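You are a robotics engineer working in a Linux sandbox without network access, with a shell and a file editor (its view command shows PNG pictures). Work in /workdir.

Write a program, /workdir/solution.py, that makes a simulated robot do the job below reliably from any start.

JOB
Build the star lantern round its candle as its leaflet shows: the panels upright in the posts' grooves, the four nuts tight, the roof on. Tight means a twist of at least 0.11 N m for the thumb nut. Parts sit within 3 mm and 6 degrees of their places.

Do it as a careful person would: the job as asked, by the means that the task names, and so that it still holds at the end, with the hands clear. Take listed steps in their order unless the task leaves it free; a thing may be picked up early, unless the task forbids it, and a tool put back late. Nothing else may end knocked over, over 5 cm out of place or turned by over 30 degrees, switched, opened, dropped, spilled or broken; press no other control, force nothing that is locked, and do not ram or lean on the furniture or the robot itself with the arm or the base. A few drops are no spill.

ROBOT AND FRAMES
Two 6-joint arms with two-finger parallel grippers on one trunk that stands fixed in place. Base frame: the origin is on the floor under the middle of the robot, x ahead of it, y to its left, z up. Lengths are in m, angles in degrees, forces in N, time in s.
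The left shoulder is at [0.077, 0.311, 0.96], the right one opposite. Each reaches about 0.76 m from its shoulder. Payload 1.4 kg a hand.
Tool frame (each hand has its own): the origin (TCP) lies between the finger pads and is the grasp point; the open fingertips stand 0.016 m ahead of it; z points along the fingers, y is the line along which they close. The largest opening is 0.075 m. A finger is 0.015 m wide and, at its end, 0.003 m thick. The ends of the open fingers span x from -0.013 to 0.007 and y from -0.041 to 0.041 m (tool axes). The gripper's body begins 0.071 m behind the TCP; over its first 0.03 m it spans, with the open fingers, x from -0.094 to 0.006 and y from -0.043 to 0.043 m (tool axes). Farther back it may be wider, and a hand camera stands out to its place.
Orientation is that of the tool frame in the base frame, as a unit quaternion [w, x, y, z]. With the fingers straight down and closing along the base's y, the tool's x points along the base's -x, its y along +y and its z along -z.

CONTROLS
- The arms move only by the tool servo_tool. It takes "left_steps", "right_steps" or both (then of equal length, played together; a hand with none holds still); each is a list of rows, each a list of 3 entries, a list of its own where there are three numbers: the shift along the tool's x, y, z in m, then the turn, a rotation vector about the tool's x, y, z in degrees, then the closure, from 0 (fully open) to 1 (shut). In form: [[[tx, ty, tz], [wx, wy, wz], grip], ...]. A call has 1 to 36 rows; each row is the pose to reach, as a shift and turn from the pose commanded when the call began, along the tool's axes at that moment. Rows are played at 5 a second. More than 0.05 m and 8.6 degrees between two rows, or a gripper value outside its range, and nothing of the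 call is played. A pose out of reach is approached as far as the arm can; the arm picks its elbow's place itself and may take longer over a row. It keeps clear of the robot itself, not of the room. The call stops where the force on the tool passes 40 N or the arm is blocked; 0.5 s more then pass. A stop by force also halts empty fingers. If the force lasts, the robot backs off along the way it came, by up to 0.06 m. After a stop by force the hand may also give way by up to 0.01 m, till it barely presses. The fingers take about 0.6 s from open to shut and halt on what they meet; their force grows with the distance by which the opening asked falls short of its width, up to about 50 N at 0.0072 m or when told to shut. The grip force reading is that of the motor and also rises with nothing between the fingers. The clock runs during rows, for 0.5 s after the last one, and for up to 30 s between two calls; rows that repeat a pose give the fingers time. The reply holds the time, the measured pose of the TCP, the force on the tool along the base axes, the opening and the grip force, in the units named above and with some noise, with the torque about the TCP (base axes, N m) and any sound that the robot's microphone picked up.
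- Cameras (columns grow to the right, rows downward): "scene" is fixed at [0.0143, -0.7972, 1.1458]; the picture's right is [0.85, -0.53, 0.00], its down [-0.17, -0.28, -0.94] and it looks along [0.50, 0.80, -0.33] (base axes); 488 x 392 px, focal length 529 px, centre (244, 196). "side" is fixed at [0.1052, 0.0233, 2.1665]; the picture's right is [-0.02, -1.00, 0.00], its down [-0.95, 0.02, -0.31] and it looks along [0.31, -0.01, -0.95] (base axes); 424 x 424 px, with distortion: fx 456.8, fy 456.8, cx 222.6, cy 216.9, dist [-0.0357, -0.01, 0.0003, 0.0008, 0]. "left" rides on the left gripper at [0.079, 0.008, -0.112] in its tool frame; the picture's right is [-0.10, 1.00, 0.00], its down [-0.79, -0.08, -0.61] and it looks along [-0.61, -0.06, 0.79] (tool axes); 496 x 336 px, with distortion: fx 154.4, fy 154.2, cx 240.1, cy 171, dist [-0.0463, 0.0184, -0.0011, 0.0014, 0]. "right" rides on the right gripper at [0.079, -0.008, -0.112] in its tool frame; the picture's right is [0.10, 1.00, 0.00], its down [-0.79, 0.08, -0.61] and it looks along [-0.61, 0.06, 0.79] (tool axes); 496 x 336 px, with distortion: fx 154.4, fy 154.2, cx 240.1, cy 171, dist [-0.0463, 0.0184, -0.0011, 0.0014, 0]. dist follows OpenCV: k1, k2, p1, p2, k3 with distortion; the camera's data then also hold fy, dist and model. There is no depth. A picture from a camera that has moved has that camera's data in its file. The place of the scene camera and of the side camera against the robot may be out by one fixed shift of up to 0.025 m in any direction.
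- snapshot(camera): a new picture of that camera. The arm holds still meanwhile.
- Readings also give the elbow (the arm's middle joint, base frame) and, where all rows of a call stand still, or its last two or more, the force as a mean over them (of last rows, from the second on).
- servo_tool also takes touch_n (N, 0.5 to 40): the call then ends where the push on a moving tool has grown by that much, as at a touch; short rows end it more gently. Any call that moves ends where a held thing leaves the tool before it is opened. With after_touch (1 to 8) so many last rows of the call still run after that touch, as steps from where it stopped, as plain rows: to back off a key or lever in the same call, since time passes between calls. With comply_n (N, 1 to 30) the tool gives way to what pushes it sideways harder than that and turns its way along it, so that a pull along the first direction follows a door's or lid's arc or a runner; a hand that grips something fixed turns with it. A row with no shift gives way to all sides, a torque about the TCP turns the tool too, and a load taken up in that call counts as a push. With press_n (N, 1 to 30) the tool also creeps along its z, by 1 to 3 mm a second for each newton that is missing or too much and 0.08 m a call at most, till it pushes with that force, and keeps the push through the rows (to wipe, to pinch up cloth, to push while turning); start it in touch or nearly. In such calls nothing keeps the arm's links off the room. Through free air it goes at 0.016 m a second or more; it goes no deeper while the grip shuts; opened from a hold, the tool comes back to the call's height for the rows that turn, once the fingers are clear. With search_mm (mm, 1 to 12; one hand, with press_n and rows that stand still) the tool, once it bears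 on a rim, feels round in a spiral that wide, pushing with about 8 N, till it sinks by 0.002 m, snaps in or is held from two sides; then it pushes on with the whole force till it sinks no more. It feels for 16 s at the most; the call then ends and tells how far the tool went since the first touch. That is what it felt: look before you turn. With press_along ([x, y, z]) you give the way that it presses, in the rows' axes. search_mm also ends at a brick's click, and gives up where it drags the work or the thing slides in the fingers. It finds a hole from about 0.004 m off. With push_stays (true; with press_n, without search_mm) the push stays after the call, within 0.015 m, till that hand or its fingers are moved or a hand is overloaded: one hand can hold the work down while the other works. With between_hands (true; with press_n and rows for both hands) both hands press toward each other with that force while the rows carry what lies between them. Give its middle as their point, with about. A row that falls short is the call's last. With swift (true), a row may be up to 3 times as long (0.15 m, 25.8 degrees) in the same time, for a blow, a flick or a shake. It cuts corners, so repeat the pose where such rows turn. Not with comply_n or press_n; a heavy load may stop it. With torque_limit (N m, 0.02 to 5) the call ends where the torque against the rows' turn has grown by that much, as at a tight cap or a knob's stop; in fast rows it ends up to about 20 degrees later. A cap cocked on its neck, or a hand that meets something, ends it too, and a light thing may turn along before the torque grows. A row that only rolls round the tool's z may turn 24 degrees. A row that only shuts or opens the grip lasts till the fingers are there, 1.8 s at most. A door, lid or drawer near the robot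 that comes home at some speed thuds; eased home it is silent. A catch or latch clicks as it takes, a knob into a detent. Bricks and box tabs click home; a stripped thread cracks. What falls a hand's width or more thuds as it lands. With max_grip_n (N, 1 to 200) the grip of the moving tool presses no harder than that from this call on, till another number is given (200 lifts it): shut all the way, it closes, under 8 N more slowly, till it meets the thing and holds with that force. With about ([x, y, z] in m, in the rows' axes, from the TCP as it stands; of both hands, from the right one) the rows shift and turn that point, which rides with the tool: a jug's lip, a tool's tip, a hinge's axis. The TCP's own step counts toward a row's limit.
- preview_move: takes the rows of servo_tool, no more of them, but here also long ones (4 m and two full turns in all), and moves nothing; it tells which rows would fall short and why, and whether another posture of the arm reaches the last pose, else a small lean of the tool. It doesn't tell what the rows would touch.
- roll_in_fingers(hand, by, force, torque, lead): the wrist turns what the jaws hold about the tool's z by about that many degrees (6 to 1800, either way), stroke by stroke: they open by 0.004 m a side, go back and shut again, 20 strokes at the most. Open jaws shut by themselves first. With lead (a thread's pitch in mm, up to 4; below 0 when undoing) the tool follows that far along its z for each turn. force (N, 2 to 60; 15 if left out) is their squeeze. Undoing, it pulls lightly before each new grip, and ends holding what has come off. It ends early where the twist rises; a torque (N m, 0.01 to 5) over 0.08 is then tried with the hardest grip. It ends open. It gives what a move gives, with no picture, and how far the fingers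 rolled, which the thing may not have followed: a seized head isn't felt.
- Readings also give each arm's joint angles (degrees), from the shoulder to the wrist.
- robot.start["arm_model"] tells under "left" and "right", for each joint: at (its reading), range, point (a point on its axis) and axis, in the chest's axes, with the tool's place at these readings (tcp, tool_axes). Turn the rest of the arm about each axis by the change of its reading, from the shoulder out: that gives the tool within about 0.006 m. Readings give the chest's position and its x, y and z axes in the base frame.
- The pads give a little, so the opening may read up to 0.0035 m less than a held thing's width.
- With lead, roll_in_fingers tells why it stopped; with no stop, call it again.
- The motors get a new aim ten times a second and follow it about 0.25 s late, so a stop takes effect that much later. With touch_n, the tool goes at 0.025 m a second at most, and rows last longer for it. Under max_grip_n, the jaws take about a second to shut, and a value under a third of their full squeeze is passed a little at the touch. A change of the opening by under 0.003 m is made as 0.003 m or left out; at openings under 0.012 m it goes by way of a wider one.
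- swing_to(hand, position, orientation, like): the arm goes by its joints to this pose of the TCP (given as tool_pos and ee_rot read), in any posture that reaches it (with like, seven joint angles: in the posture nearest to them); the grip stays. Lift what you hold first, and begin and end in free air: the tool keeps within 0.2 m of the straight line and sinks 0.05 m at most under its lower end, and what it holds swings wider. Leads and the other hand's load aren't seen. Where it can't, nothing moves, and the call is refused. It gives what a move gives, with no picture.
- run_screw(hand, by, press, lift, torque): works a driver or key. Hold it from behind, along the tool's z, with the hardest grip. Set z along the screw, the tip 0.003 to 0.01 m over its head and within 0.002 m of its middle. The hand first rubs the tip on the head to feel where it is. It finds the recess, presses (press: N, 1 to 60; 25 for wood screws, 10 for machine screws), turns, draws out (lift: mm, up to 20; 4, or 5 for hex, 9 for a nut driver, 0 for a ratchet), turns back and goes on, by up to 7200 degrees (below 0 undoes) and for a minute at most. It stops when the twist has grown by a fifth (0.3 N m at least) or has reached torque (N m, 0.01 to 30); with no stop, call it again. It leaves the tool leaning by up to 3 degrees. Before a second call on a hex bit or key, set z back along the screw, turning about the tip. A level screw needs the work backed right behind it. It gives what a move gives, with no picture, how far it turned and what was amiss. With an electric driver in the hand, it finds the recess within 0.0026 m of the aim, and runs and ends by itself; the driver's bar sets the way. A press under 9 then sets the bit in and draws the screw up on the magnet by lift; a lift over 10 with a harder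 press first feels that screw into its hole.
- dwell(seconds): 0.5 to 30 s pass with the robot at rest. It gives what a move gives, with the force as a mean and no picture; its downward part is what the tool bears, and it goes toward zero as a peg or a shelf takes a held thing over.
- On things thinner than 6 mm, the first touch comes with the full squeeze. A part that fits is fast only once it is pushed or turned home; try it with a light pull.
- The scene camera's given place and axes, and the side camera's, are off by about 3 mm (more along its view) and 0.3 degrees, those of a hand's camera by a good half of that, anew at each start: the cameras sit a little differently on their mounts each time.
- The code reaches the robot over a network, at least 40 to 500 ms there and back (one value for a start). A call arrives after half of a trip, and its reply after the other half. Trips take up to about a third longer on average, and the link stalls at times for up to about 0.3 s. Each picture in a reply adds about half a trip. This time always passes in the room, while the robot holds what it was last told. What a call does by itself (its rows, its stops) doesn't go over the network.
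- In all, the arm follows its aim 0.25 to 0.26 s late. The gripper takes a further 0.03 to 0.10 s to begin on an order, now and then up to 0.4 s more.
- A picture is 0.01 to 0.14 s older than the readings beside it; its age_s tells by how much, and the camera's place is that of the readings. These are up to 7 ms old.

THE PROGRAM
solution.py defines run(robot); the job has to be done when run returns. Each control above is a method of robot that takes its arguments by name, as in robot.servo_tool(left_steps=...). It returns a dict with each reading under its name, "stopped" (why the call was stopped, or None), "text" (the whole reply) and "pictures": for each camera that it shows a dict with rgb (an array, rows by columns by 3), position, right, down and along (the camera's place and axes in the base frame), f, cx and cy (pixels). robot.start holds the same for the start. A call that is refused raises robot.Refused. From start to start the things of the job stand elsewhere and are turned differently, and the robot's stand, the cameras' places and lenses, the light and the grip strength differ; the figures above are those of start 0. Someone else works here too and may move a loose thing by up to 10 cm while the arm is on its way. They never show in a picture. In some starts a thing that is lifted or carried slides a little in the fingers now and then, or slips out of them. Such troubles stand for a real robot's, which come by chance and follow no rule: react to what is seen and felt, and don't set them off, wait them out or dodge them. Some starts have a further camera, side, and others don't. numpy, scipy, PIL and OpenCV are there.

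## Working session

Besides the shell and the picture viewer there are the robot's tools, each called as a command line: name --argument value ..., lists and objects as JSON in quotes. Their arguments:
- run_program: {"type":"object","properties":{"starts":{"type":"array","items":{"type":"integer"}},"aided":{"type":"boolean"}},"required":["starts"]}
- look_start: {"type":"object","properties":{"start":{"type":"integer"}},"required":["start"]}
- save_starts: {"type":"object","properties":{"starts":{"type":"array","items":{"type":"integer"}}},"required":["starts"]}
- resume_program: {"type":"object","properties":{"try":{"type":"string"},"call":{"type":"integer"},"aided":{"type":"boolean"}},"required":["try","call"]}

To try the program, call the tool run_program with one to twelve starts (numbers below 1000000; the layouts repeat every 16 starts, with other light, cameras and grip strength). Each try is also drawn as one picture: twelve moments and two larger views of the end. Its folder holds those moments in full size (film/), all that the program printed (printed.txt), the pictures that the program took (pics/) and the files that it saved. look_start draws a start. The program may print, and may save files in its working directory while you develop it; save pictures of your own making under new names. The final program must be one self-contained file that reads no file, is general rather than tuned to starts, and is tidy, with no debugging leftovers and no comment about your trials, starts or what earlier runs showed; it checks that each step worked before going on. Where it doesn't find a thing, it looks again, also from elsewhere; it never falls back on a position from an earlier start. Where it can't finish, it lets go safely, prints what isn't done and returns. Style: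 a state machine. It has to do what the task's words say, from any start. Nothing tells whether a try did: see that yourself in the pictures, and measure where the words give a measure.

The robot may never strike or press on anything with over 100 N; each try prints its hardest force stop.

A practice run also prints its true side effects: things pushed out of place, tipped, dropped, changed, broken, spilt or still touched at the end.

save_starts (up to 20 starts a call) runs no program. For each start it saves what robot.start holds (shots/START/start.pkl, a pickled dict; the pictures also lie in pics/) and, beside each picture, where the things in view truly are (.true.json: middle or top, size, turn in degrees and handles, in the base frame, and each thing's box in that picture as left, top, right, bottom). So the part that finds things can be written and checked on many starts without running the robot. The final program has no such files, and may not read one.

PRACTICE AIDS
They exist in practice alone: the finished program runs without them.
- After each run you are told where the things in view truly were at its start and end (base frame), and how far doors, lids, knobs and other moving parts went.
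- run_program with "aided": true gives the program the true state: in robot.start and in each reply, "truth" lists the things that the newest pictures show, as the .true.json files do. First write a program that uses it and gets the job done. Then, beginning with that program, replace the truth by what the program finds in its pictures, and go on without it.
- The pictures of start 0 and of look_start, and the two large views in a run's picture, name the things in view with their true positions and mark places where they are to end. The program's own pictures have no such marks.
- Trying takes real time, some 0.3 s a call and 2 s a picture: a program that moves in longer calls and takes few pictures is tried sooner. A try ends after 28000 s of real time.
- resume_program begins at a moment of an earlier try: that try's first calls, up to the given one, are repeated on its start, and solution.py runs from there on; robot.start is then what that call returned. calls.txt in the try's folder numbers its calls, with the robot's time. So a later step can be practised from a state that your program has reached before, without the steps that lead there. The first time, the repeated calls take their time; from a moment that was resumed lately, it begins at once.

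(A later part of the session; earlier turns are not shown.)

```bash
cd /workdir; cat src/b_shapes.py | sed -n 1,215p
```

```text
# ---------------------------------------------------------------- shapes

TEAL, BROWN, BRASS, WOOD, BLUE, WAX, RED, TABLE, GREY = range(9)


def rect(a, b, x=0.0, y=0.0):
    return [(x - a, y - b), (x + a, y - b), (x + a, y + b), (x - a, y + b)]


def circle(r, x=0.0, y=0.0, n=16):
    return [(x + r * np.cos(t), y + r * np.sin(t)) for t in np.arange(n) * 2 * np.pi / n]


def corners(low, high):
    return np.array(list(itertools.product(*zip(low, high))), float)


class Shape:
    """Edges for the cameras, and convex solids for sight lines and clearances. Built in mm."""

    def __init__(self):
        self.edges, self.hulls = [], []

    def edge(self, a, b, one_face, other_face, tone, smooth=False):
        self.edges.append(np.r_[a, b, unit(one_face), unit(other_face), tone, smooth])

    def solid(self, points, tone=GREY):
        self.hulls.append((np.array(points, float) * MM, tone))

    def prism(self, outline, low, high, tone, solid=True):
        faces = self.rim(outline, high, tone, 1)
        for i, (a, b) in enumerate(zip(outline, outline[1:] + outline[:1])):
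            self.edge([*a, low], [*b, low], -UP, faces[i], tone)
            self.edge([*a, low], [*a, high], faces[i - 1], faces[i], tone)
        if solid:
            self.solid([(*a, z) for a in outline for z in (low, high)], tone)

    def rim(self, outline, z, tone, outward=-1, face=UP):
        """Where walls meet a level face: the walls of a hole, or with outward=1 of a block."""
        faces = []
        for a, b in zip(outline, outline[1:] + outline[:1]):
            faces.append(outward * unit([b[1] - a[1], a[0] - b[0], 0]))
            self.edge([*a, z], [*b, z], face, faces[-1], tone)
        return faces

    def lathe(self, profile, tone, at=(0, 0), n=20, solid=True):
        """A turned solid, or with n=4 a square one; profile lists radius, height, is-sharp."""
        turn = (np.arange(n + 1) + 0.5) * 2 * np.pi / n
        scale = np.sqrt(2) if n == 4 else 2 / (1 + np.cos(np.pi / n))
        rings = [np.c_[at[0] + r * scale * np.cos(turn), at[1] + r * scale * np.sin(turn),
                       np.full(n + 1, z)] for r, z, _ in profile]
        middle, below = turn[:-1] + np.pi / n, None
        for j, ((r0, z0, sharp), (r1, z1, _)) in enumerate(zip(profile, profile[1:])):
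            faces = np.c_[(z1 - z0) * np.cos(middle), (z1 - z0) * np.sin(middle), np.full(n, r0 - r1)]
            for i in range(n):
                if z1 != z0:
                    self.edge(rings[j][i], rings[j + 1][i], faces[i - 1], faces[i], tone, n != 4)
                if j:
                    self.edge(rings[j][i], rings[j][i + 1], below[i], faces[i], tone, not sharp)
            below = faces
        if solid:
            self.solid(np.vstack([ring[:-1:1 if n == 4 else 2] for ring in rings]), tone)

    def include(self, other, T):
        R = T[:3, :3]
        self.edges += list(np.c_[apply(T, other.a) / MM, apply(T, other.b) / MM, other.one_face @ R.T,
                                 other.other_face @ R.T, other.tone, other.smooth])
        self.hulls += [(apply(T, points), tone) for points, tone in other.hulls]

    def close(self, spacing=4.0, patches=300):
        """Derives the face planes, the points along the solids' edges and those on their faces."""
        table = np.array(self.edges).reshape(-1, 14)
        self.a, self.b = table[:, :3] * MM, table[:, 3:6] * MM
        self.one_face, self.other_face = table[:, 6:9], table[:, 9:12]
        self.tone, self.smooth = table[:, 12].astype(int), table[:, 13] > 0
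        planes, wire, skin = [], [], []
        rng = np.random.default_rng(0)
        hulls = [ConvexHull(points) for points, _ in self.hulls]
        patch = sum(hull.area for hull in hulls) / patches
        for hull, (points, tone) in zip(hulls, self.hulls):
            planes.append(np.unique(hull.equations.round(6), axis=0))
            for i, (triangle, beside) in enumerate(zip(hull.simplices, hull.neighbors)):
                a, b, c = points[triangle]
                for (p, q), j in zip(((b, c), (a, c), (a, b)), beside):
                    if j > i and hull.equations[i, :3] @ hull.equations[j, :3] < 0.9999:
                        wire.append(np.linspace(p, q, int(norm(q - p) / (spacing * MM)) + 2))
                count = int(norm(np.cross(b - a, c - a)) / 2 / patch + rng.random())
                for mix in rng.dirichlet((1, 1, 1), count):
                    skin.append(np.r_[mix @ points[triangle], hull.equations[i, :3], tone])
        self.planes = np.vstack(planes)
        self.firsts = np.cumsum([0] + [len(p) for p in planes[:-1]])
        wire = np.vstack(wire)
        self.wire = wire[np.unique((wire / (spacing * MM / 2)).round(), axis=0, return_index=True)[1]]
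        self.tips = np.vstack([hull.points[hull.vertices] for hull in hulls])
        self.skin, self.patch = np.array(skin), patch
        self.low, self.high = self.tips.min(0), self.tips.max(0)
        self.centre = (self.low + self.high) / 2
        self.radius = np.linalg.norm(self.tips - self.centre, axis=1).max()
        return self

    def distance(self, points):
        """For each point a lower bound of its distance to the solids; negative inside."""
        heights = points @ self.planes[:, :3].T + self.planes[:, 3]
        return np.maximum.reduceat(heights, self.firsts, axis=1).min(1)

    def blocks(self, eye, points, grow):
        """Which of the sight lines from eye to the points pass through a solid grown by grow."""
        at_eye = self.planes[:, :3] @ eye + self.planes[:, 3] - grow
        rise = (points - eye) @ self.planes[:, :3].T
        rise[np.abs(rise) < 1e-12] = 1e-12
        t = -at_eye / rise
        enter = np.maximum.reduceat(np.where(rise < 0, t, 0), self.firsts, axis=1)
        leave = np.minimum.reduceat(np.where(rise > 0, t, 1), self.firsts, axis=1)
        return (np.maximum(enter, 0) < np.minimum(leave, 1)).any(1)


def gap_between(one, A, other, B, enough):
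    """The clearance between two posed shapes; any value from enough on stands for more."""
    if norm(apply(A, one.centre) - apply(B, other.centre)) - one.radius - other.radius > enough:
        return enough
    least, T = enough, inv(A) @ B
    for shape, points in ((one, apply(T, other.wire)), (other, apply(inv(T), one.wire))):
        near = points[((points > shape.low - enough) & (points < shape.high + enough)).all(1)]
        if len(near):
            least = min(least, shape.distance(near).min())
    return least


# The kit, in mm. Each part's origin is the middle of its foot.
TABLE_Z, MAT_Z = 0.740, 0.749
MAT_HALF = (180, 380)
ROD, ROD_TOP, PLATE = 42, 116, 18
SOCKET_FLOOR, RECESS_FLOOR, CUP_FLOOR = 14, 14, 2
POST_HEIGHT, FRAME_HEIGHT = 85, 8
RACK_SLOTS = tuple((-20 + 42 * k, 300) for k in range(4))
FRAME_STAND = (70, -290)


def mat_shape():
    s = Shape()
    s.prism(rect(*MAT_HALF), -9, 0, TEAL)
    return s.close(40)


def stands_shape():
    """The panels' rack and the frame's rails, which are fixed to the mat."""
    s = Shape()
    s.solid(corners((-43, 253, 0), (128, 347, 17)), TEAL)
    for y in (-320, -260):
        s.solid(corners((0, y - 4, 0), (140, y + 4, 9)), TEAL)
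    return s.close(8)


def room_shape():
    """The leaflet behind the mat and the wall at its left, in the mat's frame."""
    s = Shape()
    s.solid([(x, y, z) for y in (-330, 330) for x, z in ((185, -9), (340, 265), (450, -9))])
    s.solid(corners((-700, 630, -9), (450, 700, 700)))
    return s.close(60)


def base_shape():
    s = Shape()
    s.prism(rect(60, 60), 0, PLATE - 0.6, BROWN)
    s.rim(circle(21, n=24), PLATE - 0.4, BROWN)
    for x, y in rect(ROD, ROD):
        s.rim(rect(10.65, 10.65, x, y), PLATE - 0.4, BROWN)
        s.lathe([(2, PLATE + 2, 0), (2, ROD_TOP - 1.5, 0), (1, ROD_TOP, 0), (0, ROD_TOP, 0)],
                BRASS, (x, y), 12)
    return s.close(3)


def post_shape():
    """The grooves face +x and +y."""
    s, top = Shape(), POST_HEIGHT
    s.prism(rect(9.9, 9.9), 0, top, WOOD)
    for z, face in ((top, UP), (0, -UP)):
        s.rim(circle(2.75, n=12), z, WOOD, face=face)
    for R in (np.eye(3), rot_z(np.pi / 2)):
        for y in (-2.5, 2.5):
            s.edge(R @ [9.9, y, 0], R @ [9.9, y, top], R[:, 0], R[:, 0], WOOD)
            for z, face in ((top, UP), (0, -UP)):
                s.edge(R @ [9.9, y, z], R @ [5.3, y, z], face, face, WOOD)
        for z, face in ((top, UP), (0, -UP)):
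            s.edge(R @ [5.3, -2.5, z], R @ [5.3, 2.5, z], face, face, WOOD)
    return s.close()


def panel_shape():
    s = Shape()
    s.prism(rect(36, 2), 0, 80, BLUE)
    star = [((9.7 if i % 2 else 25) * np.sin(i * np.pi / 5), 40.5 + (9.7 if i % 2 else 25) * np.cos(i * np.pi / 5))
            for i in range(11)]
    for y in (-2, 2):
        for (x0, z0), (x1, z1) in zip(star, star[1:]):
            s.edge([x0, y, z0], [x1, y, z1], [0, y, 0], [0, y, 0], BLUE)
    return s.close()


def frame_shape():
    s, top = Shape(), FRAME_HEIGHT
    s.prism(rect(60, 60), 0, top, BROWN, solid=False)
    for z, face in ((top, UP), (0, -UP)):
        s.rim(rect(24.3, 24.3), z, BROWN, face=face)
        for x, y in rect(ROD, ROD):
            s.rim(circle(3.1, x, y, 12), z, BROWN, face=face)
    for k in range(4):
        s.solid(corners((24.3, -60, 0), (60, 24.3, top)) @ rot_z(k * np.pi / 2).round(), BROWN)
    return s.close(5)


def nut_shape():
    s = Shape()
```

```bash
cd /workdir && wc -l src/*.py && ls tools
```

```text
   103 src/a_geo.py
   285 src/b_shapes.py
   154 src/c_arm.py
   310 src/d_view.py
   263 src/e_world.py
   173 src/f_find.py
   140 src/g_space.py
   337 src/h_plan.py
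   156 src/i_rig.py
   762 src/j_job.py
  2683 total
b1.py
ba0.py
c0.py
c1.py
c2.py
c3.py
calls.py
d1.py
d2.py
d3.py
dry.py
ed.py
f1.py
f2.py
fake.py
fdev.py
g1.py
g2.py
g3.py
g4.py
jr.py
jumps.py
k1.py
k2.py
kin0.py
ld.py
lib.py
ly.py
m1.py
m2.py
mont.py
nl.py
nuts.py
p1.py
rs.py
seg.sh
sg.sh
sh.py
t1.py
t2.py
t3.py
t4.py
t5.py
t6.py
tr.py
tr2.py
v0.py
z1.py
zm.py
```

```bash
cd /workdir && cat src/a_geo.py src/b_shapes.py src/c_arm.py
```

```text
"""Builds the star lantern: cup, candle, posts, panels, top frame, nuts, roof.

The hand cameras fit edge models of the parts to their pictures. A Kalman filter
turns these fits into the parts' poses and into the error of each arm. Every part
is planned as a grasp that is reachable and free at both its ends, steered to its
seat by sight, and checked there. A state machine orders the steps and repeats
those that fail.
"""
import collections
import contextlib
import functools
import itertools

import cv2
import numpy as np
from scipy.spatial import ConvexHull
from scipy.spatial.transform import Rotation

MM = 1e-3
DEG = np.pi / 180
HANDS = ("left", "right")
UP = np.array([0.0, 0.0, 1.0])


# ---------------------------------------------------------------- poses

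def rot_x(a):
    c, s = np.cos(a), np.sin(a)
    return np.array([[1, 0, 0], [0, c, -s], [0, s, c]])


def rot_y(a):
    c, s = np.cos(a), np.sin(a)
    return np.array([[c, 0, s], [0, 1, 0], [-s, 0, c]])


def rot_z(a):
    c, s = np.cos(a), np.sin(a)
    return np.array([[c, -s, 0], [s, c, 0], [0, 0, 1]])


def rot_exp(w):
    return cv2.Rodrigues(np.asarray(w, float))[0]


def rot_log(R):
    return Rotation.from_matrix(R).as_rotvec()


def pose(p=(0, 0, 0), R=None):
    T = np.eye(4)
    T[:3, 3] = p
    if R is not None:
        T[:3, :3] = R
    return T


def inv(T):
    return pose(-T[:3, :3].T @ T[:3, 3], T[:3, :3].T)


def apply(T, points):
    return np.asarray(points) @ T[:3, :3].T + T[:3, 3]


def shifted(T, d):
    return pose(T[:3, 3] + d, T[:3, :3])


def nudged(T, d):
    """T shifted by d[:3] and turned about its own origin by d[3:], in its parent's axes."""
    return pose(T[:3, 3] + d[:3], rot_exp(d[3:]) @ T[:3, :3])


def offset(A, B):
    """The nudge that takes pose A to pose B."""
    return np.r_[B[:3, 3] - A[:3, 3], rot_log(B[:3, :3] @ A[:3, :3].T)]


def unit(v):
    v = np.asarray(v, float)
    return v / np.maximum(np.linalg.norm(v, axis=-1, keepdims=True), 1e-12)


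def norm(v):
    return float(np.linalg.norm(v))


def skew(v):
    return np.array([[0, -v[2], v[1]], [v[2], 0, -v[0]], [-v[1], v[0], 0]])


def wrap(a, period=2 * np.pi):
    return (a + period / 2) % period - period / 2


def yaw_of(T):
    return float(np.arctan2(T[1, 0] - T[0, 1], T[0, 0] + T[1, 1]))


def tilt_of(T):
    return float(np.arccos(np.clip(T[2, 2], -1, 1)))



# ---------------------------------------------------------------- shapes

TEAL, BROWN, BRASS, WOOD, BLUE, WAX, RED, TABLE, GREY = range(9)


def rect(a, b, x=0.0, y=0.0):
    return [(x - a, y - b), (x + a, y - b), (x + a, y + b), (x - a, y + b)]


def circle(r, x=0.0, y=0.0, n=16):
    return [(x + r * np.cos(t), y + r * np.sin(t)) for t in np.arange(n) * 2 * np.pi / n]


def corners(low, high):
    return np.array(list(itertools.product(*zip(low, high))), float)


class Shape:
    """Edges for the cameras, and convex solids for sight lines and clearances. Built in mm."""

    def __init__(self):
        self.edges, self.hulls = [], []

    def edge(self, a, b, one_face, other_face, tone, smooth=False):
        self.edges.append(np.r_[a, b, unit(one_face), unit(other_face), tone, smooth])

    def solid(self, points, tone=GREY):
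        self.hulls.append((np.array(points, float) * MM, tone))

    def prism(self, outline, low, high, tone, solid=True):
        faces = self.rim(outline, high, tone, 1)
        for i, (a, b) in enumerate(zip(outline, outline[1:] + outline[:1])):
            self.edge([*a, low], [*b, low], -UP, faces[i], tone)
            self.edge([*a, low], [*a, high], faces[i - 1], faces[i], tone)
        if solid:
            self.solid([(*a, z) for a in outline for z in (low, high)], tone)

    def rim(self, outline, z, tone, outward=-1, face=UP):
        """Where walls meet a level face: the walls of a hole, or with outward=1 of a block."""
        faces = []
        for a, b in zip(outline, outline[1:] + outline[:1]):
            faces.append(outward * unit([b[1] - a[1], a[0] - b[0], 0]))
            self.edge([*a, z], [*b, z], face, faces[-1], tone)
        return faces

    def lathe(self, profile, tone, at=(0, 0), n=20, solid=True):
        """A turned solid, or with n=4 a square one; profile lists radius, height, is-sharp."""
        turn = (np.arange(n + 1) + 0.5) * 2 * np.pi / n
        scale = np.sqrt(2) if n == 4 else 2 / (1 + np.cos(np.pi / n))
        rings = [np.c_[at[0] + r * scale * np.cos(turn), at[1] + r * scale * np.sin(turn),
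                       np.full(n + 1, z)] for r, z, _ in profile]
        middle, below = turn[:-1] + np.pi / n, None
        for j, ((r0, z0, sharp), (r1, z1, _)) in enumerate(zip(profile, profile[1:])):
            faces = np.c_[(z1 - z0) * np.cos(middle), (z1 - z0) * np.sin(middle), np.full(n, r0 - r1)]
            for i in range(n):
                if z1 != z0:
                    self.edge(rings[j][i], rings[j + 1][i], faces[i - 1], faces[i], tone, n != 4)
                if j:
                    self.edge(rings[j][i], rings[j][i + 1], below[i], faces[i], tone, not sharp)
            below = faces
        if solid:
            self.solid(np.vstack([ring[:-1:1 if n == 4 else 2] for ring in rings]), tone)

    def include(self, other, T):
        R = T[:3, :3]
        self.edges += list(np.c_[apply(T, other.a) / MM, apply(T, other.b) / MM, other.one_face @ R.T,
                                 other.other_face @ R.T, other.tone, other.smooth])
        self.hulls += [(apply(T, points), tone) for points, tone in other.hulls]

    def close(self, spacing=4.0, patches=300):
        """Derives the face planes, the points along the solids' edges and those on their faces."""
        table = np.array(self.edges).reshape(-1, 14)
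        self.a, self.b = table[:, :3] * MM, table[:, 3:6] * MM
        self.one_face, self.other_face = table[:, 6:9], table[:, 9:12]
        self.tone, self.smooth = table[:, 12].astype(int), table[:, 13] > 0
        planes, wire, skin = [], [], []
        rng = np.random.default_rng(0)
        hulls = [ConvexHull(points) for points, _ in self.hulls]
        patch = sum(hull.area for hull in hulls) / patches
        for hull, (points, tone) in zip(hulls, self.hulls):
            planes.append(np.unique(hull.equations.round(6), axis=0))
            for i, (triangle, beside) in enumerate(zip(hull.simplices, hull.neighbors)):
                a, b, c = points[triangle]
                for (p, q), j in zip(((b, c), (a, c), (a, b)), beside):
                    if j > i and hull.equations[i, :3] @ hull.equations[j, :3] < 0.9999:
                        wire.append(np.linspace(p, q, int(norm(q - p) / (spacing * MM)) + 2))
                count = int(norm(np.cross(b - a, c - a)) / 2 / patch + rng.random())
                for mix in rng.dirichlet((1, 1, 1), count):
                    skin.append(np.r_[mix @ points[triangle], hull.equations[i, :3], tone])
        self.planes = np.vstack(planes)
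        self.firsts = np.cumsum([0] + [len(p) for p in planes[:-1]])
        wire = np.vstack(wire)
        self.wire = wire[np.unique((wire / (spacing * MM / 2)).round(), axis=0, return_index=True)[1]]
        self.tips = np.vstack([hull.points[hull.vertices] for hull in hulls])
        self.skin, self.patch = np.array(skin), patch
        self.low, self.high = self.tips.min(0), self.tips.max(0)
        self.centre = (self.low + self.high) / 2
        self.radius = np.linalg.norm(self.tips - self.centre, axis=1).max()
        return self

    def distance(self, points):
        """For each point a lower bound of its distance to the solids; negative inside."""
        heights = points @ self.planes[:, :3].T + self.planes[:, 3]
        return np.maximum.reduceat(heights, self.firsts, axis=1).min(1)

    def blocks(self, eye, points, grow):
        """Which of the sight lines from eye to the points pass through a solid grown by grow."""
        at_eye = self.planes[:, :3] @ eye + self.planes[:, 3] - grow
        rise = (points - eye) @ self.planes[:, :3].T
        rise[np.abs(rise) < 1e-12] = 1e-12
        t = -at_eye / rise
        enter = np.maximum.reduceat(np.where(rise < 0, t, 0), self.firsts, axis=1)
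        leave = np.minimum.reduceat(np.where(rise > 0, t, 1), self.firsts, axis=1)
        return (np.maximum(enter, 0) < np.minimum(leave, 1)).any(1)


def gap_between(one, A, other, B, enough):
    """The clearance between two posed shapes; any value from enough on stands for more."""
    if norm(apply(A, one.centre) - apply(B, other.centre)) - one.radius - other.radius > enough:
        return enough
    least, T = enough, inv(A) @ B
    for shape, points in ((one, apply(T, other.wire)), (other, apply(inv(T), one.wire))):
        near = points[((points > shape.low - enough) & (points < shape.high + enough)).all(1)]
        if len(near):
            least = min(least, shape.distance(near).min())
    return least


# The kit, in mm. Each part's origin is the middle of its foot.
TABLE_Z, MAT_Z = 0.740, 0.749
MAT_HALF = (180, 380)
ROD, ROD_TOP, PLATE = 42, 116, 18
SOCKET_FLOOR, RECESS_FLOOR, CUP_FLOOR = 14, 14, 2
POST_HEIGHT, FRAME_HEIGHT = 85, 8
RACK_SLOTS = tuple((-20 + 42 * k, 300) for k in range(4))
FRAME_STAND = (70, -290)


def mat_shape():
    s = Shape()
    s.prism(rect(*MAT_HALF), -9, 0, TEAL)
    return s.close(40)


def stands_shape():
    """The panels' rack and the frame's rails, which are fixed to the mat."""
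    s = Shape()
    s.solid(corners((-43, 253, 0), (128, 347, 17)), TEAL)
    for y in (-320, -260):
        s.solid(corners((0, y - 4, 0), (140, y + 4, 9)), TEAL)
    return s.close(8)


def room_shape():
    """The leaflet behind the mat and the wall at its left, in the mat's frame."""
    s = Shape()
    s.solid([(x, y, z) for y in (-330, 330) for x, z in ((185, -9), (340, 265), (450, -9))])
    s.solid(corners((-700, 630, -9), (450, 700, 700)))
    return s.close(60)


def base_shape():
    s = Shape()
    s.prism(rect(60, 60), 0, PLATE - 0.6, BROWN)
    s.rim(circle(21, n=24), PLATE - 0.4, BROWN)
    for x, y in rect(ROD, ROD):
        s.rim(rect(10.65, 10.65, x, y), PLATE - 0.4, BROWN)
        s.lathe([(2, PLATE + 2, 0), (2, ROD_TOP - 1.5, 0), (1, ROD_TOP, 0), (0, ROD_TOP, 0)],
                BRASS, (x, y), 12)
    return s.close(3)


def post_shape():
    """The grooves face +x and +y."""
    s, top = Shape(), POST_HEIGHT
    s.prism(rect(9.9, 9.9), 0, top, WOOD)
    for z, face in ((top, UP), (0, -UP)):
        s.rim(circle(2.75, n=12), z, WOOD, face=face)
    for R in (np.eye(3), rot_z(np.pi / 2)):
        for y in (-2.5, 2.5):
            s.edge(R @ [9.9, y, 0], R @ [9.9, y, top], R[:, 0], R[:, 0], WOOD)
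            for z, face in ((top, UP), (0, -UP)):
                s.edge(R @ [9.9, y, z], R @ [5.3, y, z], face, face, WOOD)
        for z, face in ((top, UP), (0, -UP)):
            s.edge(R @ [5.3, -2.5, z], R @ [5.3, 2.5, z], face, face, WOOD)
    return s.close()


def panel_shape():
    s = Shape()
    s.prism(rect(36, 2), 0, 80, BLUE)
    star = [((9.7 if i % 2 else 25) * np.sin(i * np.pi / 5), 40.5 + (9.7 if i % 2 else 25) * np.cos(i * np.pi / 5))
            for i in range(11)]
    for y in (-2, 2):
        for (x0, z0), (x1, z1) in zip(star, star[1:]):
            s.edge([x0, y, z0], [x1, y, z1], [0, y, 0], [0, y, 0], BLUE)
    return s.close()


def frame_shape():
    s, top = Shape(), FRAME_HEIGHT
    s.prism(rect(60, 60), 0, top, BROWN, solid=False)
    for z, face in ((top, UP), (0, -UP)):
        s.rim(rect(24.3, 24.3), z, BROWN, face=face)
        for x, y in rect(ROD, ROD):
            s.rim(circle(3.1, x, y, 12), z, BROWN, face=face)
    for k in range(4):
        s.solid(corners((24.3, -60, 0), (60, 24.3, top)) @ rot_z(k * np.pi / 2).round(), BROWN)
    return s.close(5)


def nut_shape():
    s = Shape()
    s.lathe([(0, 0, 1), (8.3, 0, 1), (8.3, 10.6, 0), (7.05, 13.6, 0), (4.15, 15.5, 0), (0, 16, 0)], BRASS)
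    s.rim(circle(2.3, n=10), 0, BRASS, face=-UP)
    return s.close()


def cup_shape():
    s = Shape()
    s.lathe([(0, 0, 1), (19.8, 0, 1), (19.8, 16, 1), (18, 16, 1), (18, CUP_FLOOR, 1), (0, CUP_FLOOR, 0)],
            BRASS, n=24, solid=False)
    s.solid([(x, y, z) for x, y in circle(19.8, n=12) for z in (0, CUP_FLOOR)], BRASS)
    for k in range(12):
        s.solid([rot_z(turn * np.pi / 6) @ [r, 0, z] for turn in (k, k + 1) for r in (18.4, 19.9) for z in (0, 16)], BRASS)
    return s.close()


def candle_shape():
    s = Shape()
    s.lathe([(0, 0, 0), (15.9, 0, 0), (17, 1.1, 0), (17, 38.9, 0), (15.9, 40, 0), (0, 40, 0)], WAX, n=24)
    s.solid([(x, y, z) for x, y in circle(2.5, n=6) for z in (40, 50)], WAX)
    return s.close()


def roof_shape():
    s = Shape()
    s.lathe([(0, 7, 1), (31, 7, 1), (31, 9.6, 1), (7, 29, 1), (0, 29, 0)], RED, n=4)
    s.lathe([(0, 32.5, 0), (8, 32.5, 1), (8, 41.5, 1), (5, 44, 1), (0, 44, 0)], BRASS, n=16)
    s.solid(corners((-23, -23, 0), (23, 23, 7)), RED)
    return s.close()


# A finger's sections along the tool's z: z, least x, inner and outer face beyond the opening.
FINGER = ((16, -5, 0, 2), (6, -13, 0, 3), (-10, -25, 0.5, 5.5), (-28, -42, 1.5, 12.5),
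          (-41, -57, 2, 18), (-50, -85, 3, 22), (-54, -94, 3, 24), (-71, -94, 3.5, 24))


@functools.lru_cache(maxsize=None)
def gripper_shape(opening):
    """A gripper with its camera, at an opening in whole mm, in the tool's frame."""
    s = Shape()
    for side in (-1, 1):
        for first, last in ((0, 2), (2, 4), (4, 7)):
            s.solid([(x, side * (opening / 2 + y), z) for z, least, inner, outer in FINGER[first:last + 1]
                     for x in (least, 6.5) for y in (inner, outer)])
    s.solid(corners((-94, -opening / 2 - 4, -72), (6, opening / 2 + 4, -62)))
    s.solid(corners((-94, -43, -93), (4, 43, -72)))
    s.solid([(x, y, z) for x, y in circle(31, -44, 0, 8) + [(-96, -16), (-96, 16)] for z in (-190, -93)])
    return s.close(5)


def camera_shape():
    s = Shape()
    s.solid(corners((-15, -15, -128), (75, 15, -116)))
    s.solid([(87 + x, y, z - 122) for x, z in circle(16, n=4) for y in (-22, 22)])
    return s.close(6)


def block_shape(low, high, spacing=15):
    s = Shape()
    s.solid(corners(low, high))
    return s.close(spacing)


SHAPES = {"mat": mat_shape(), "base": base_shape(), "cup": cup_shape(), "candle": candle_shape(),
          "post": post_shape(), "panel": panel_shape(), "frame": frame_shape(), "nut": nut_shape(),
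          "roof": roof_shape()}
STANDS, ROOM, CAMERA = stands_shape(), room_shape(), camera_shape()
TABLE_TOP = block_shape((-215, -700, -100), (450, 700, -9), 200)
PLATFORM = block_shape((-100, -445, 795), (163, 445, 860))
WRIST = block_shape((-65, -40, -35), (40, 40, 105))
FOREARM = block_shape((-95, -38, -30), (-20, 38, 250))


# ---------------------------------------------------------------- arms

UPPER_ARM, FOREARM_SPAN, WRIST_SPAN = 0.264, np.array([-0.06, 0.0, 0.245]), 0.074
TCP = np.array([0.044, 0.0, 0.1664])
LIMITS = np.array([[-140, 140], [-80, 115], [24, 168], [-85.5, 85.5], [-84, 84], [-115, 115]]) * DEG
JOINT_AXES = (2, 1, 1, 1, 0, 2)

# An arm's errors: joint offsets, sag per N m, the shoulder's place, two link lengths,
# the camera's mount, and the play that the last motion has left in the joints.
OFFSETS, SAG, SHOULDER, LINKS, MOUNT, PLAY = (
    slice(0, 6), slice(6, 10), slice(10, 16), slice(16, 18), slice(18, 24), slice(24, 30))
PLAY_SPREAD = np.array([0.16, 0.06, 0.06, 0.09, 0.1, 0.1]) * DEG
USUAL_ERRORS = np.r_[np.zeros(6), 0.05, 0, 0.4, 1.25, np.zeros(4), -0.7, np.zeros(15)] * DEG
ERROR_SPREAD = np.r_[np.array([1.6, 0.9, 0.9, 2.5, 2.5, 3.5, 0.04, 0.08, 0.2, 0.2]) * DEG, [6 * MM] * 3,
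                     [0.7 * DEG] * 3, [0.9 * MM] * 2, [2 * MM] * 3, [0.25 * DEG] * 3, PLAY_SPREAD]


def link_frames(shoulder, q, stretch=(0.0, 0.0)):
    """The frames of the six joints and of the tool. The joints: swing, shoulder, elbow, pitch, side, roll."""
    spans = ((0, 0, 0), (0.02, 0, 0), (0, 0, UPPER_ARM + stretch[0]), FOREARM_SPAN + stretch[1] * UP,
             (0, 0, WRIST_SPAN), (0, 0, 0))
    frames, T = [], shoulder
    for span, axis, angle in zip(spans, JOINT_AXES, q):
        T = T @ pose(span, (rot_x, rot_y, rot_z)[axis](angle))
        frames.append(T)
    return frames + [T @ pose(TCP)]


def joint_angles(shoulder, T, stretch=(0.0, 0.0)):
    """The joint angles for one tool pose or a stack of them; NaN out of reach."""
    T = inv(shoulder) @ T
    R = T[..., :3, :3]
    wrist = T[..., :3, 3] - R @ TCP
    swing = np.arctan2(wrist[..., 1], wrist[..., 0])
    c, s = np.cos(swing)[..., None], np.sin(swing)[..., None]
    ahead, across = c * R[..., 0, :] + s * R[..., 1, :], c * R[..., 1, :] - s * R[..., 0, :]
    pitch = np.arctan2(ahead[..., 2], R[..., 2, 2]) % (2 * np.pi)
    u = np.hypot(wrist[..., 0], wrist[..., 1]) - 0.02 - WRIST_SPAN * np.sin(pitch)
    v = wrist[..., 2] - WRIST_SPAN * np.cos(pitch)
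    span = FOREARM_SPAN + stretch[1] * UP
    upper, fore, crook = UPPER_ARM + stretch[0], norm(span), np.arctan2(-span[0], span[2])
    bend = (u * u + v * v - upper ** 2 - fore ** 2) / (2 * upper * fore)
    bend = np.arccos(np.where(np.abs(bend) <= 1, bend, np.nan))
    lean = np.arctan2(u, v) - np.arctan2(fore * np.sin(bend), upper + fore * np.cos(bend))
    return np.stack([swing, lean, bend + crook, pitch - lean - bend - crook,
                     -np.arcsin(np.clip(across[..., 2], -1, 1)), np.arctan2(across[..., 0], across[..., 1])], -1)


def gravity_torques(q):
    """What the arm's weight puts on the shoulder, elbow, pitch and side joints, in N m."""
    a1, a2, a3, side = q[..., 1], q[..., 1] + q[..., 2], q[..., 1:4].sum(-1), q[..., 4]
    pitch = (0.98 + 0.53 * np.cos(side)) * np.sin(a3)
    elbow = pitch + 17.7 * (0.245 * np.sin(a2) - 0.06 * np.cos(a2))
    return np.stack([elbow + 7.4 * np.sin(a1), elbow, pitch, 0.53 * np.cos(a3) * np.sin(side)], -1)


def twists(T):
    """The matrix that turns a nudge of pose T into a twist about the world's origin."""
    J = np.eye(6)
    J[:3, 3:] = skew(T[:3, 3])
    return J


def spun(R):
    return np.kron(np.eye(2), R)


def read_pose(reply, hand):
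    w, x, y, z = reply[hand + "_ee_rot"]
    return pose(reply[hand + "_tool_pos"], Rotation.from_quat([x, y, z, w]).as_matrix())


def camera_pose(picture):
    U, _, V = np.linalg.svd(np.c_[picture["right"], picture["down"], picture["along"]])
    return pose(picture["position"], U @ V)


class Arm:
    """What is known of one arm: its readings, and the errors between them and its true pose."""

    def __init__(self, name, start, first):
        self.name, self.side = name, 1 if name == "left" else -1
        self.shoulder = pose((0.06, 0.3 * self.side, 0.96))
        self.states = slice(first, first + len(ERROR_SPREAD))
        self.errors = USUAL_ERRORS.copy()
        self.aim = read_pose(start, name)
        self.mount = inv(self.aim) @ camera_pose(start["pictures"][name])
        self.closure, self.width, self.droop, self.adrift = 0.0, 0.0, np.zeros(6), True
        self.mat_colours = []
        self.read(start)

    def read(self, reply):
        self.q = joint_angles(self.shoulder, read_pose(reply, self.name))
        self.opening, self.joints = reply[self.name + "_finger_gap"], reply[self.name + "_joint angles"]

    @property
    def holds(self):
        """Whether the fingers still stand on what they took."""
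        return self.width > 0 and self.opening > max(0.4 * self.width, self.width - 5 * MM)

    def bends(self, q):
        more = np.zeros(np.shape(q))
        more[..., 1:5] = gravity_torques(q) * self.errors[SAG]
        return self.errors[OFFSETS] + more

    def frames(self, q=None):
        """The true frames at the readings q, or as the arm stands."""
        q, play = (self.q, self.errors[PLAY]) if q is None else (q, 0)
        return link_frames(nudged(self.shoulder, self.errors[SHOULDER]), q + self.bends(q) + play,
                           self.errors[LINKS])

    def tool(self, q=None):
        return self.frames(q)[-1]

    def eye(self):
        """The camera's true pose in the tool's frame."""
        return nudged(self.mount, self.errors[MOUNT])

    def downward(self):
        """The way to command the tool beyond what it rests on, so that the soft joints press straight down."""
        return -UP - 0.28 * rot_z(self.q[0])[:, 0]

    def solve(self, T):
        """The readings at which the tool truly stands at T; NaN where it cannot."""
        q = joint_angles(nudged(self.shoulder, self.errors[SHOULDER]), T, self.errors[LINKS])
        q = q - self.bends(q)
        return np.where(((q > LIMITS[:, 0]) & (q < LIMITS[:, 1])).all(-1, keepdims=True), q, np.nan)

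    def slopes(self, camera=False):
        """The twist of the tool, or of its camera, for a change of each error."""
        frames = self.frames()
        J = np.zeros((6, len(ERROR_SPREAD)))
        for i, (T, axis) in enumerate(zip(frames, JOINT_AXES)):
            J[:, i] = np.r_[np.cross(T[:3, 3], T[:3, axis]), T[:3, axis]]
        J[:, SAG] = J[:, 1:5] * gravity_torques(self.q)
        J[:, SHOULDER] = twists(frames[0])
        J[:3, LINKS] = np.c_[frames[1][:3, 2], frames[2][:3, 2]]
        J[:, PLAY] = J[:, OFFSETS]
        if camera:
            J[:, MOUNT] = twists(frames[-1] @ self.eye()) @ spun(frames[-1][:3, :3])
        return J

    def bodies(self, q=None, opening=None):
        """The posed shapes of the hand, its camera, the wrist and the forearm."""
        frames = self.frames(q)
        hand = gripper_shape(round((self.opening if opening is None else opening) / MM))
        return [(hand, frames[6]), (CAMERA, frames[6]), (WRIST, frames[3]), (FOREARM, frames[2])]


def tool_pose(place, heading, tilt, roll=0.0):
    """Fingers down, leaning by tilt towards heading, then rolled about their own axis."""
    return pose(place, rot_z(heading) @ rot_y(np.pi - tilt) @ rot_z(roll))
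```

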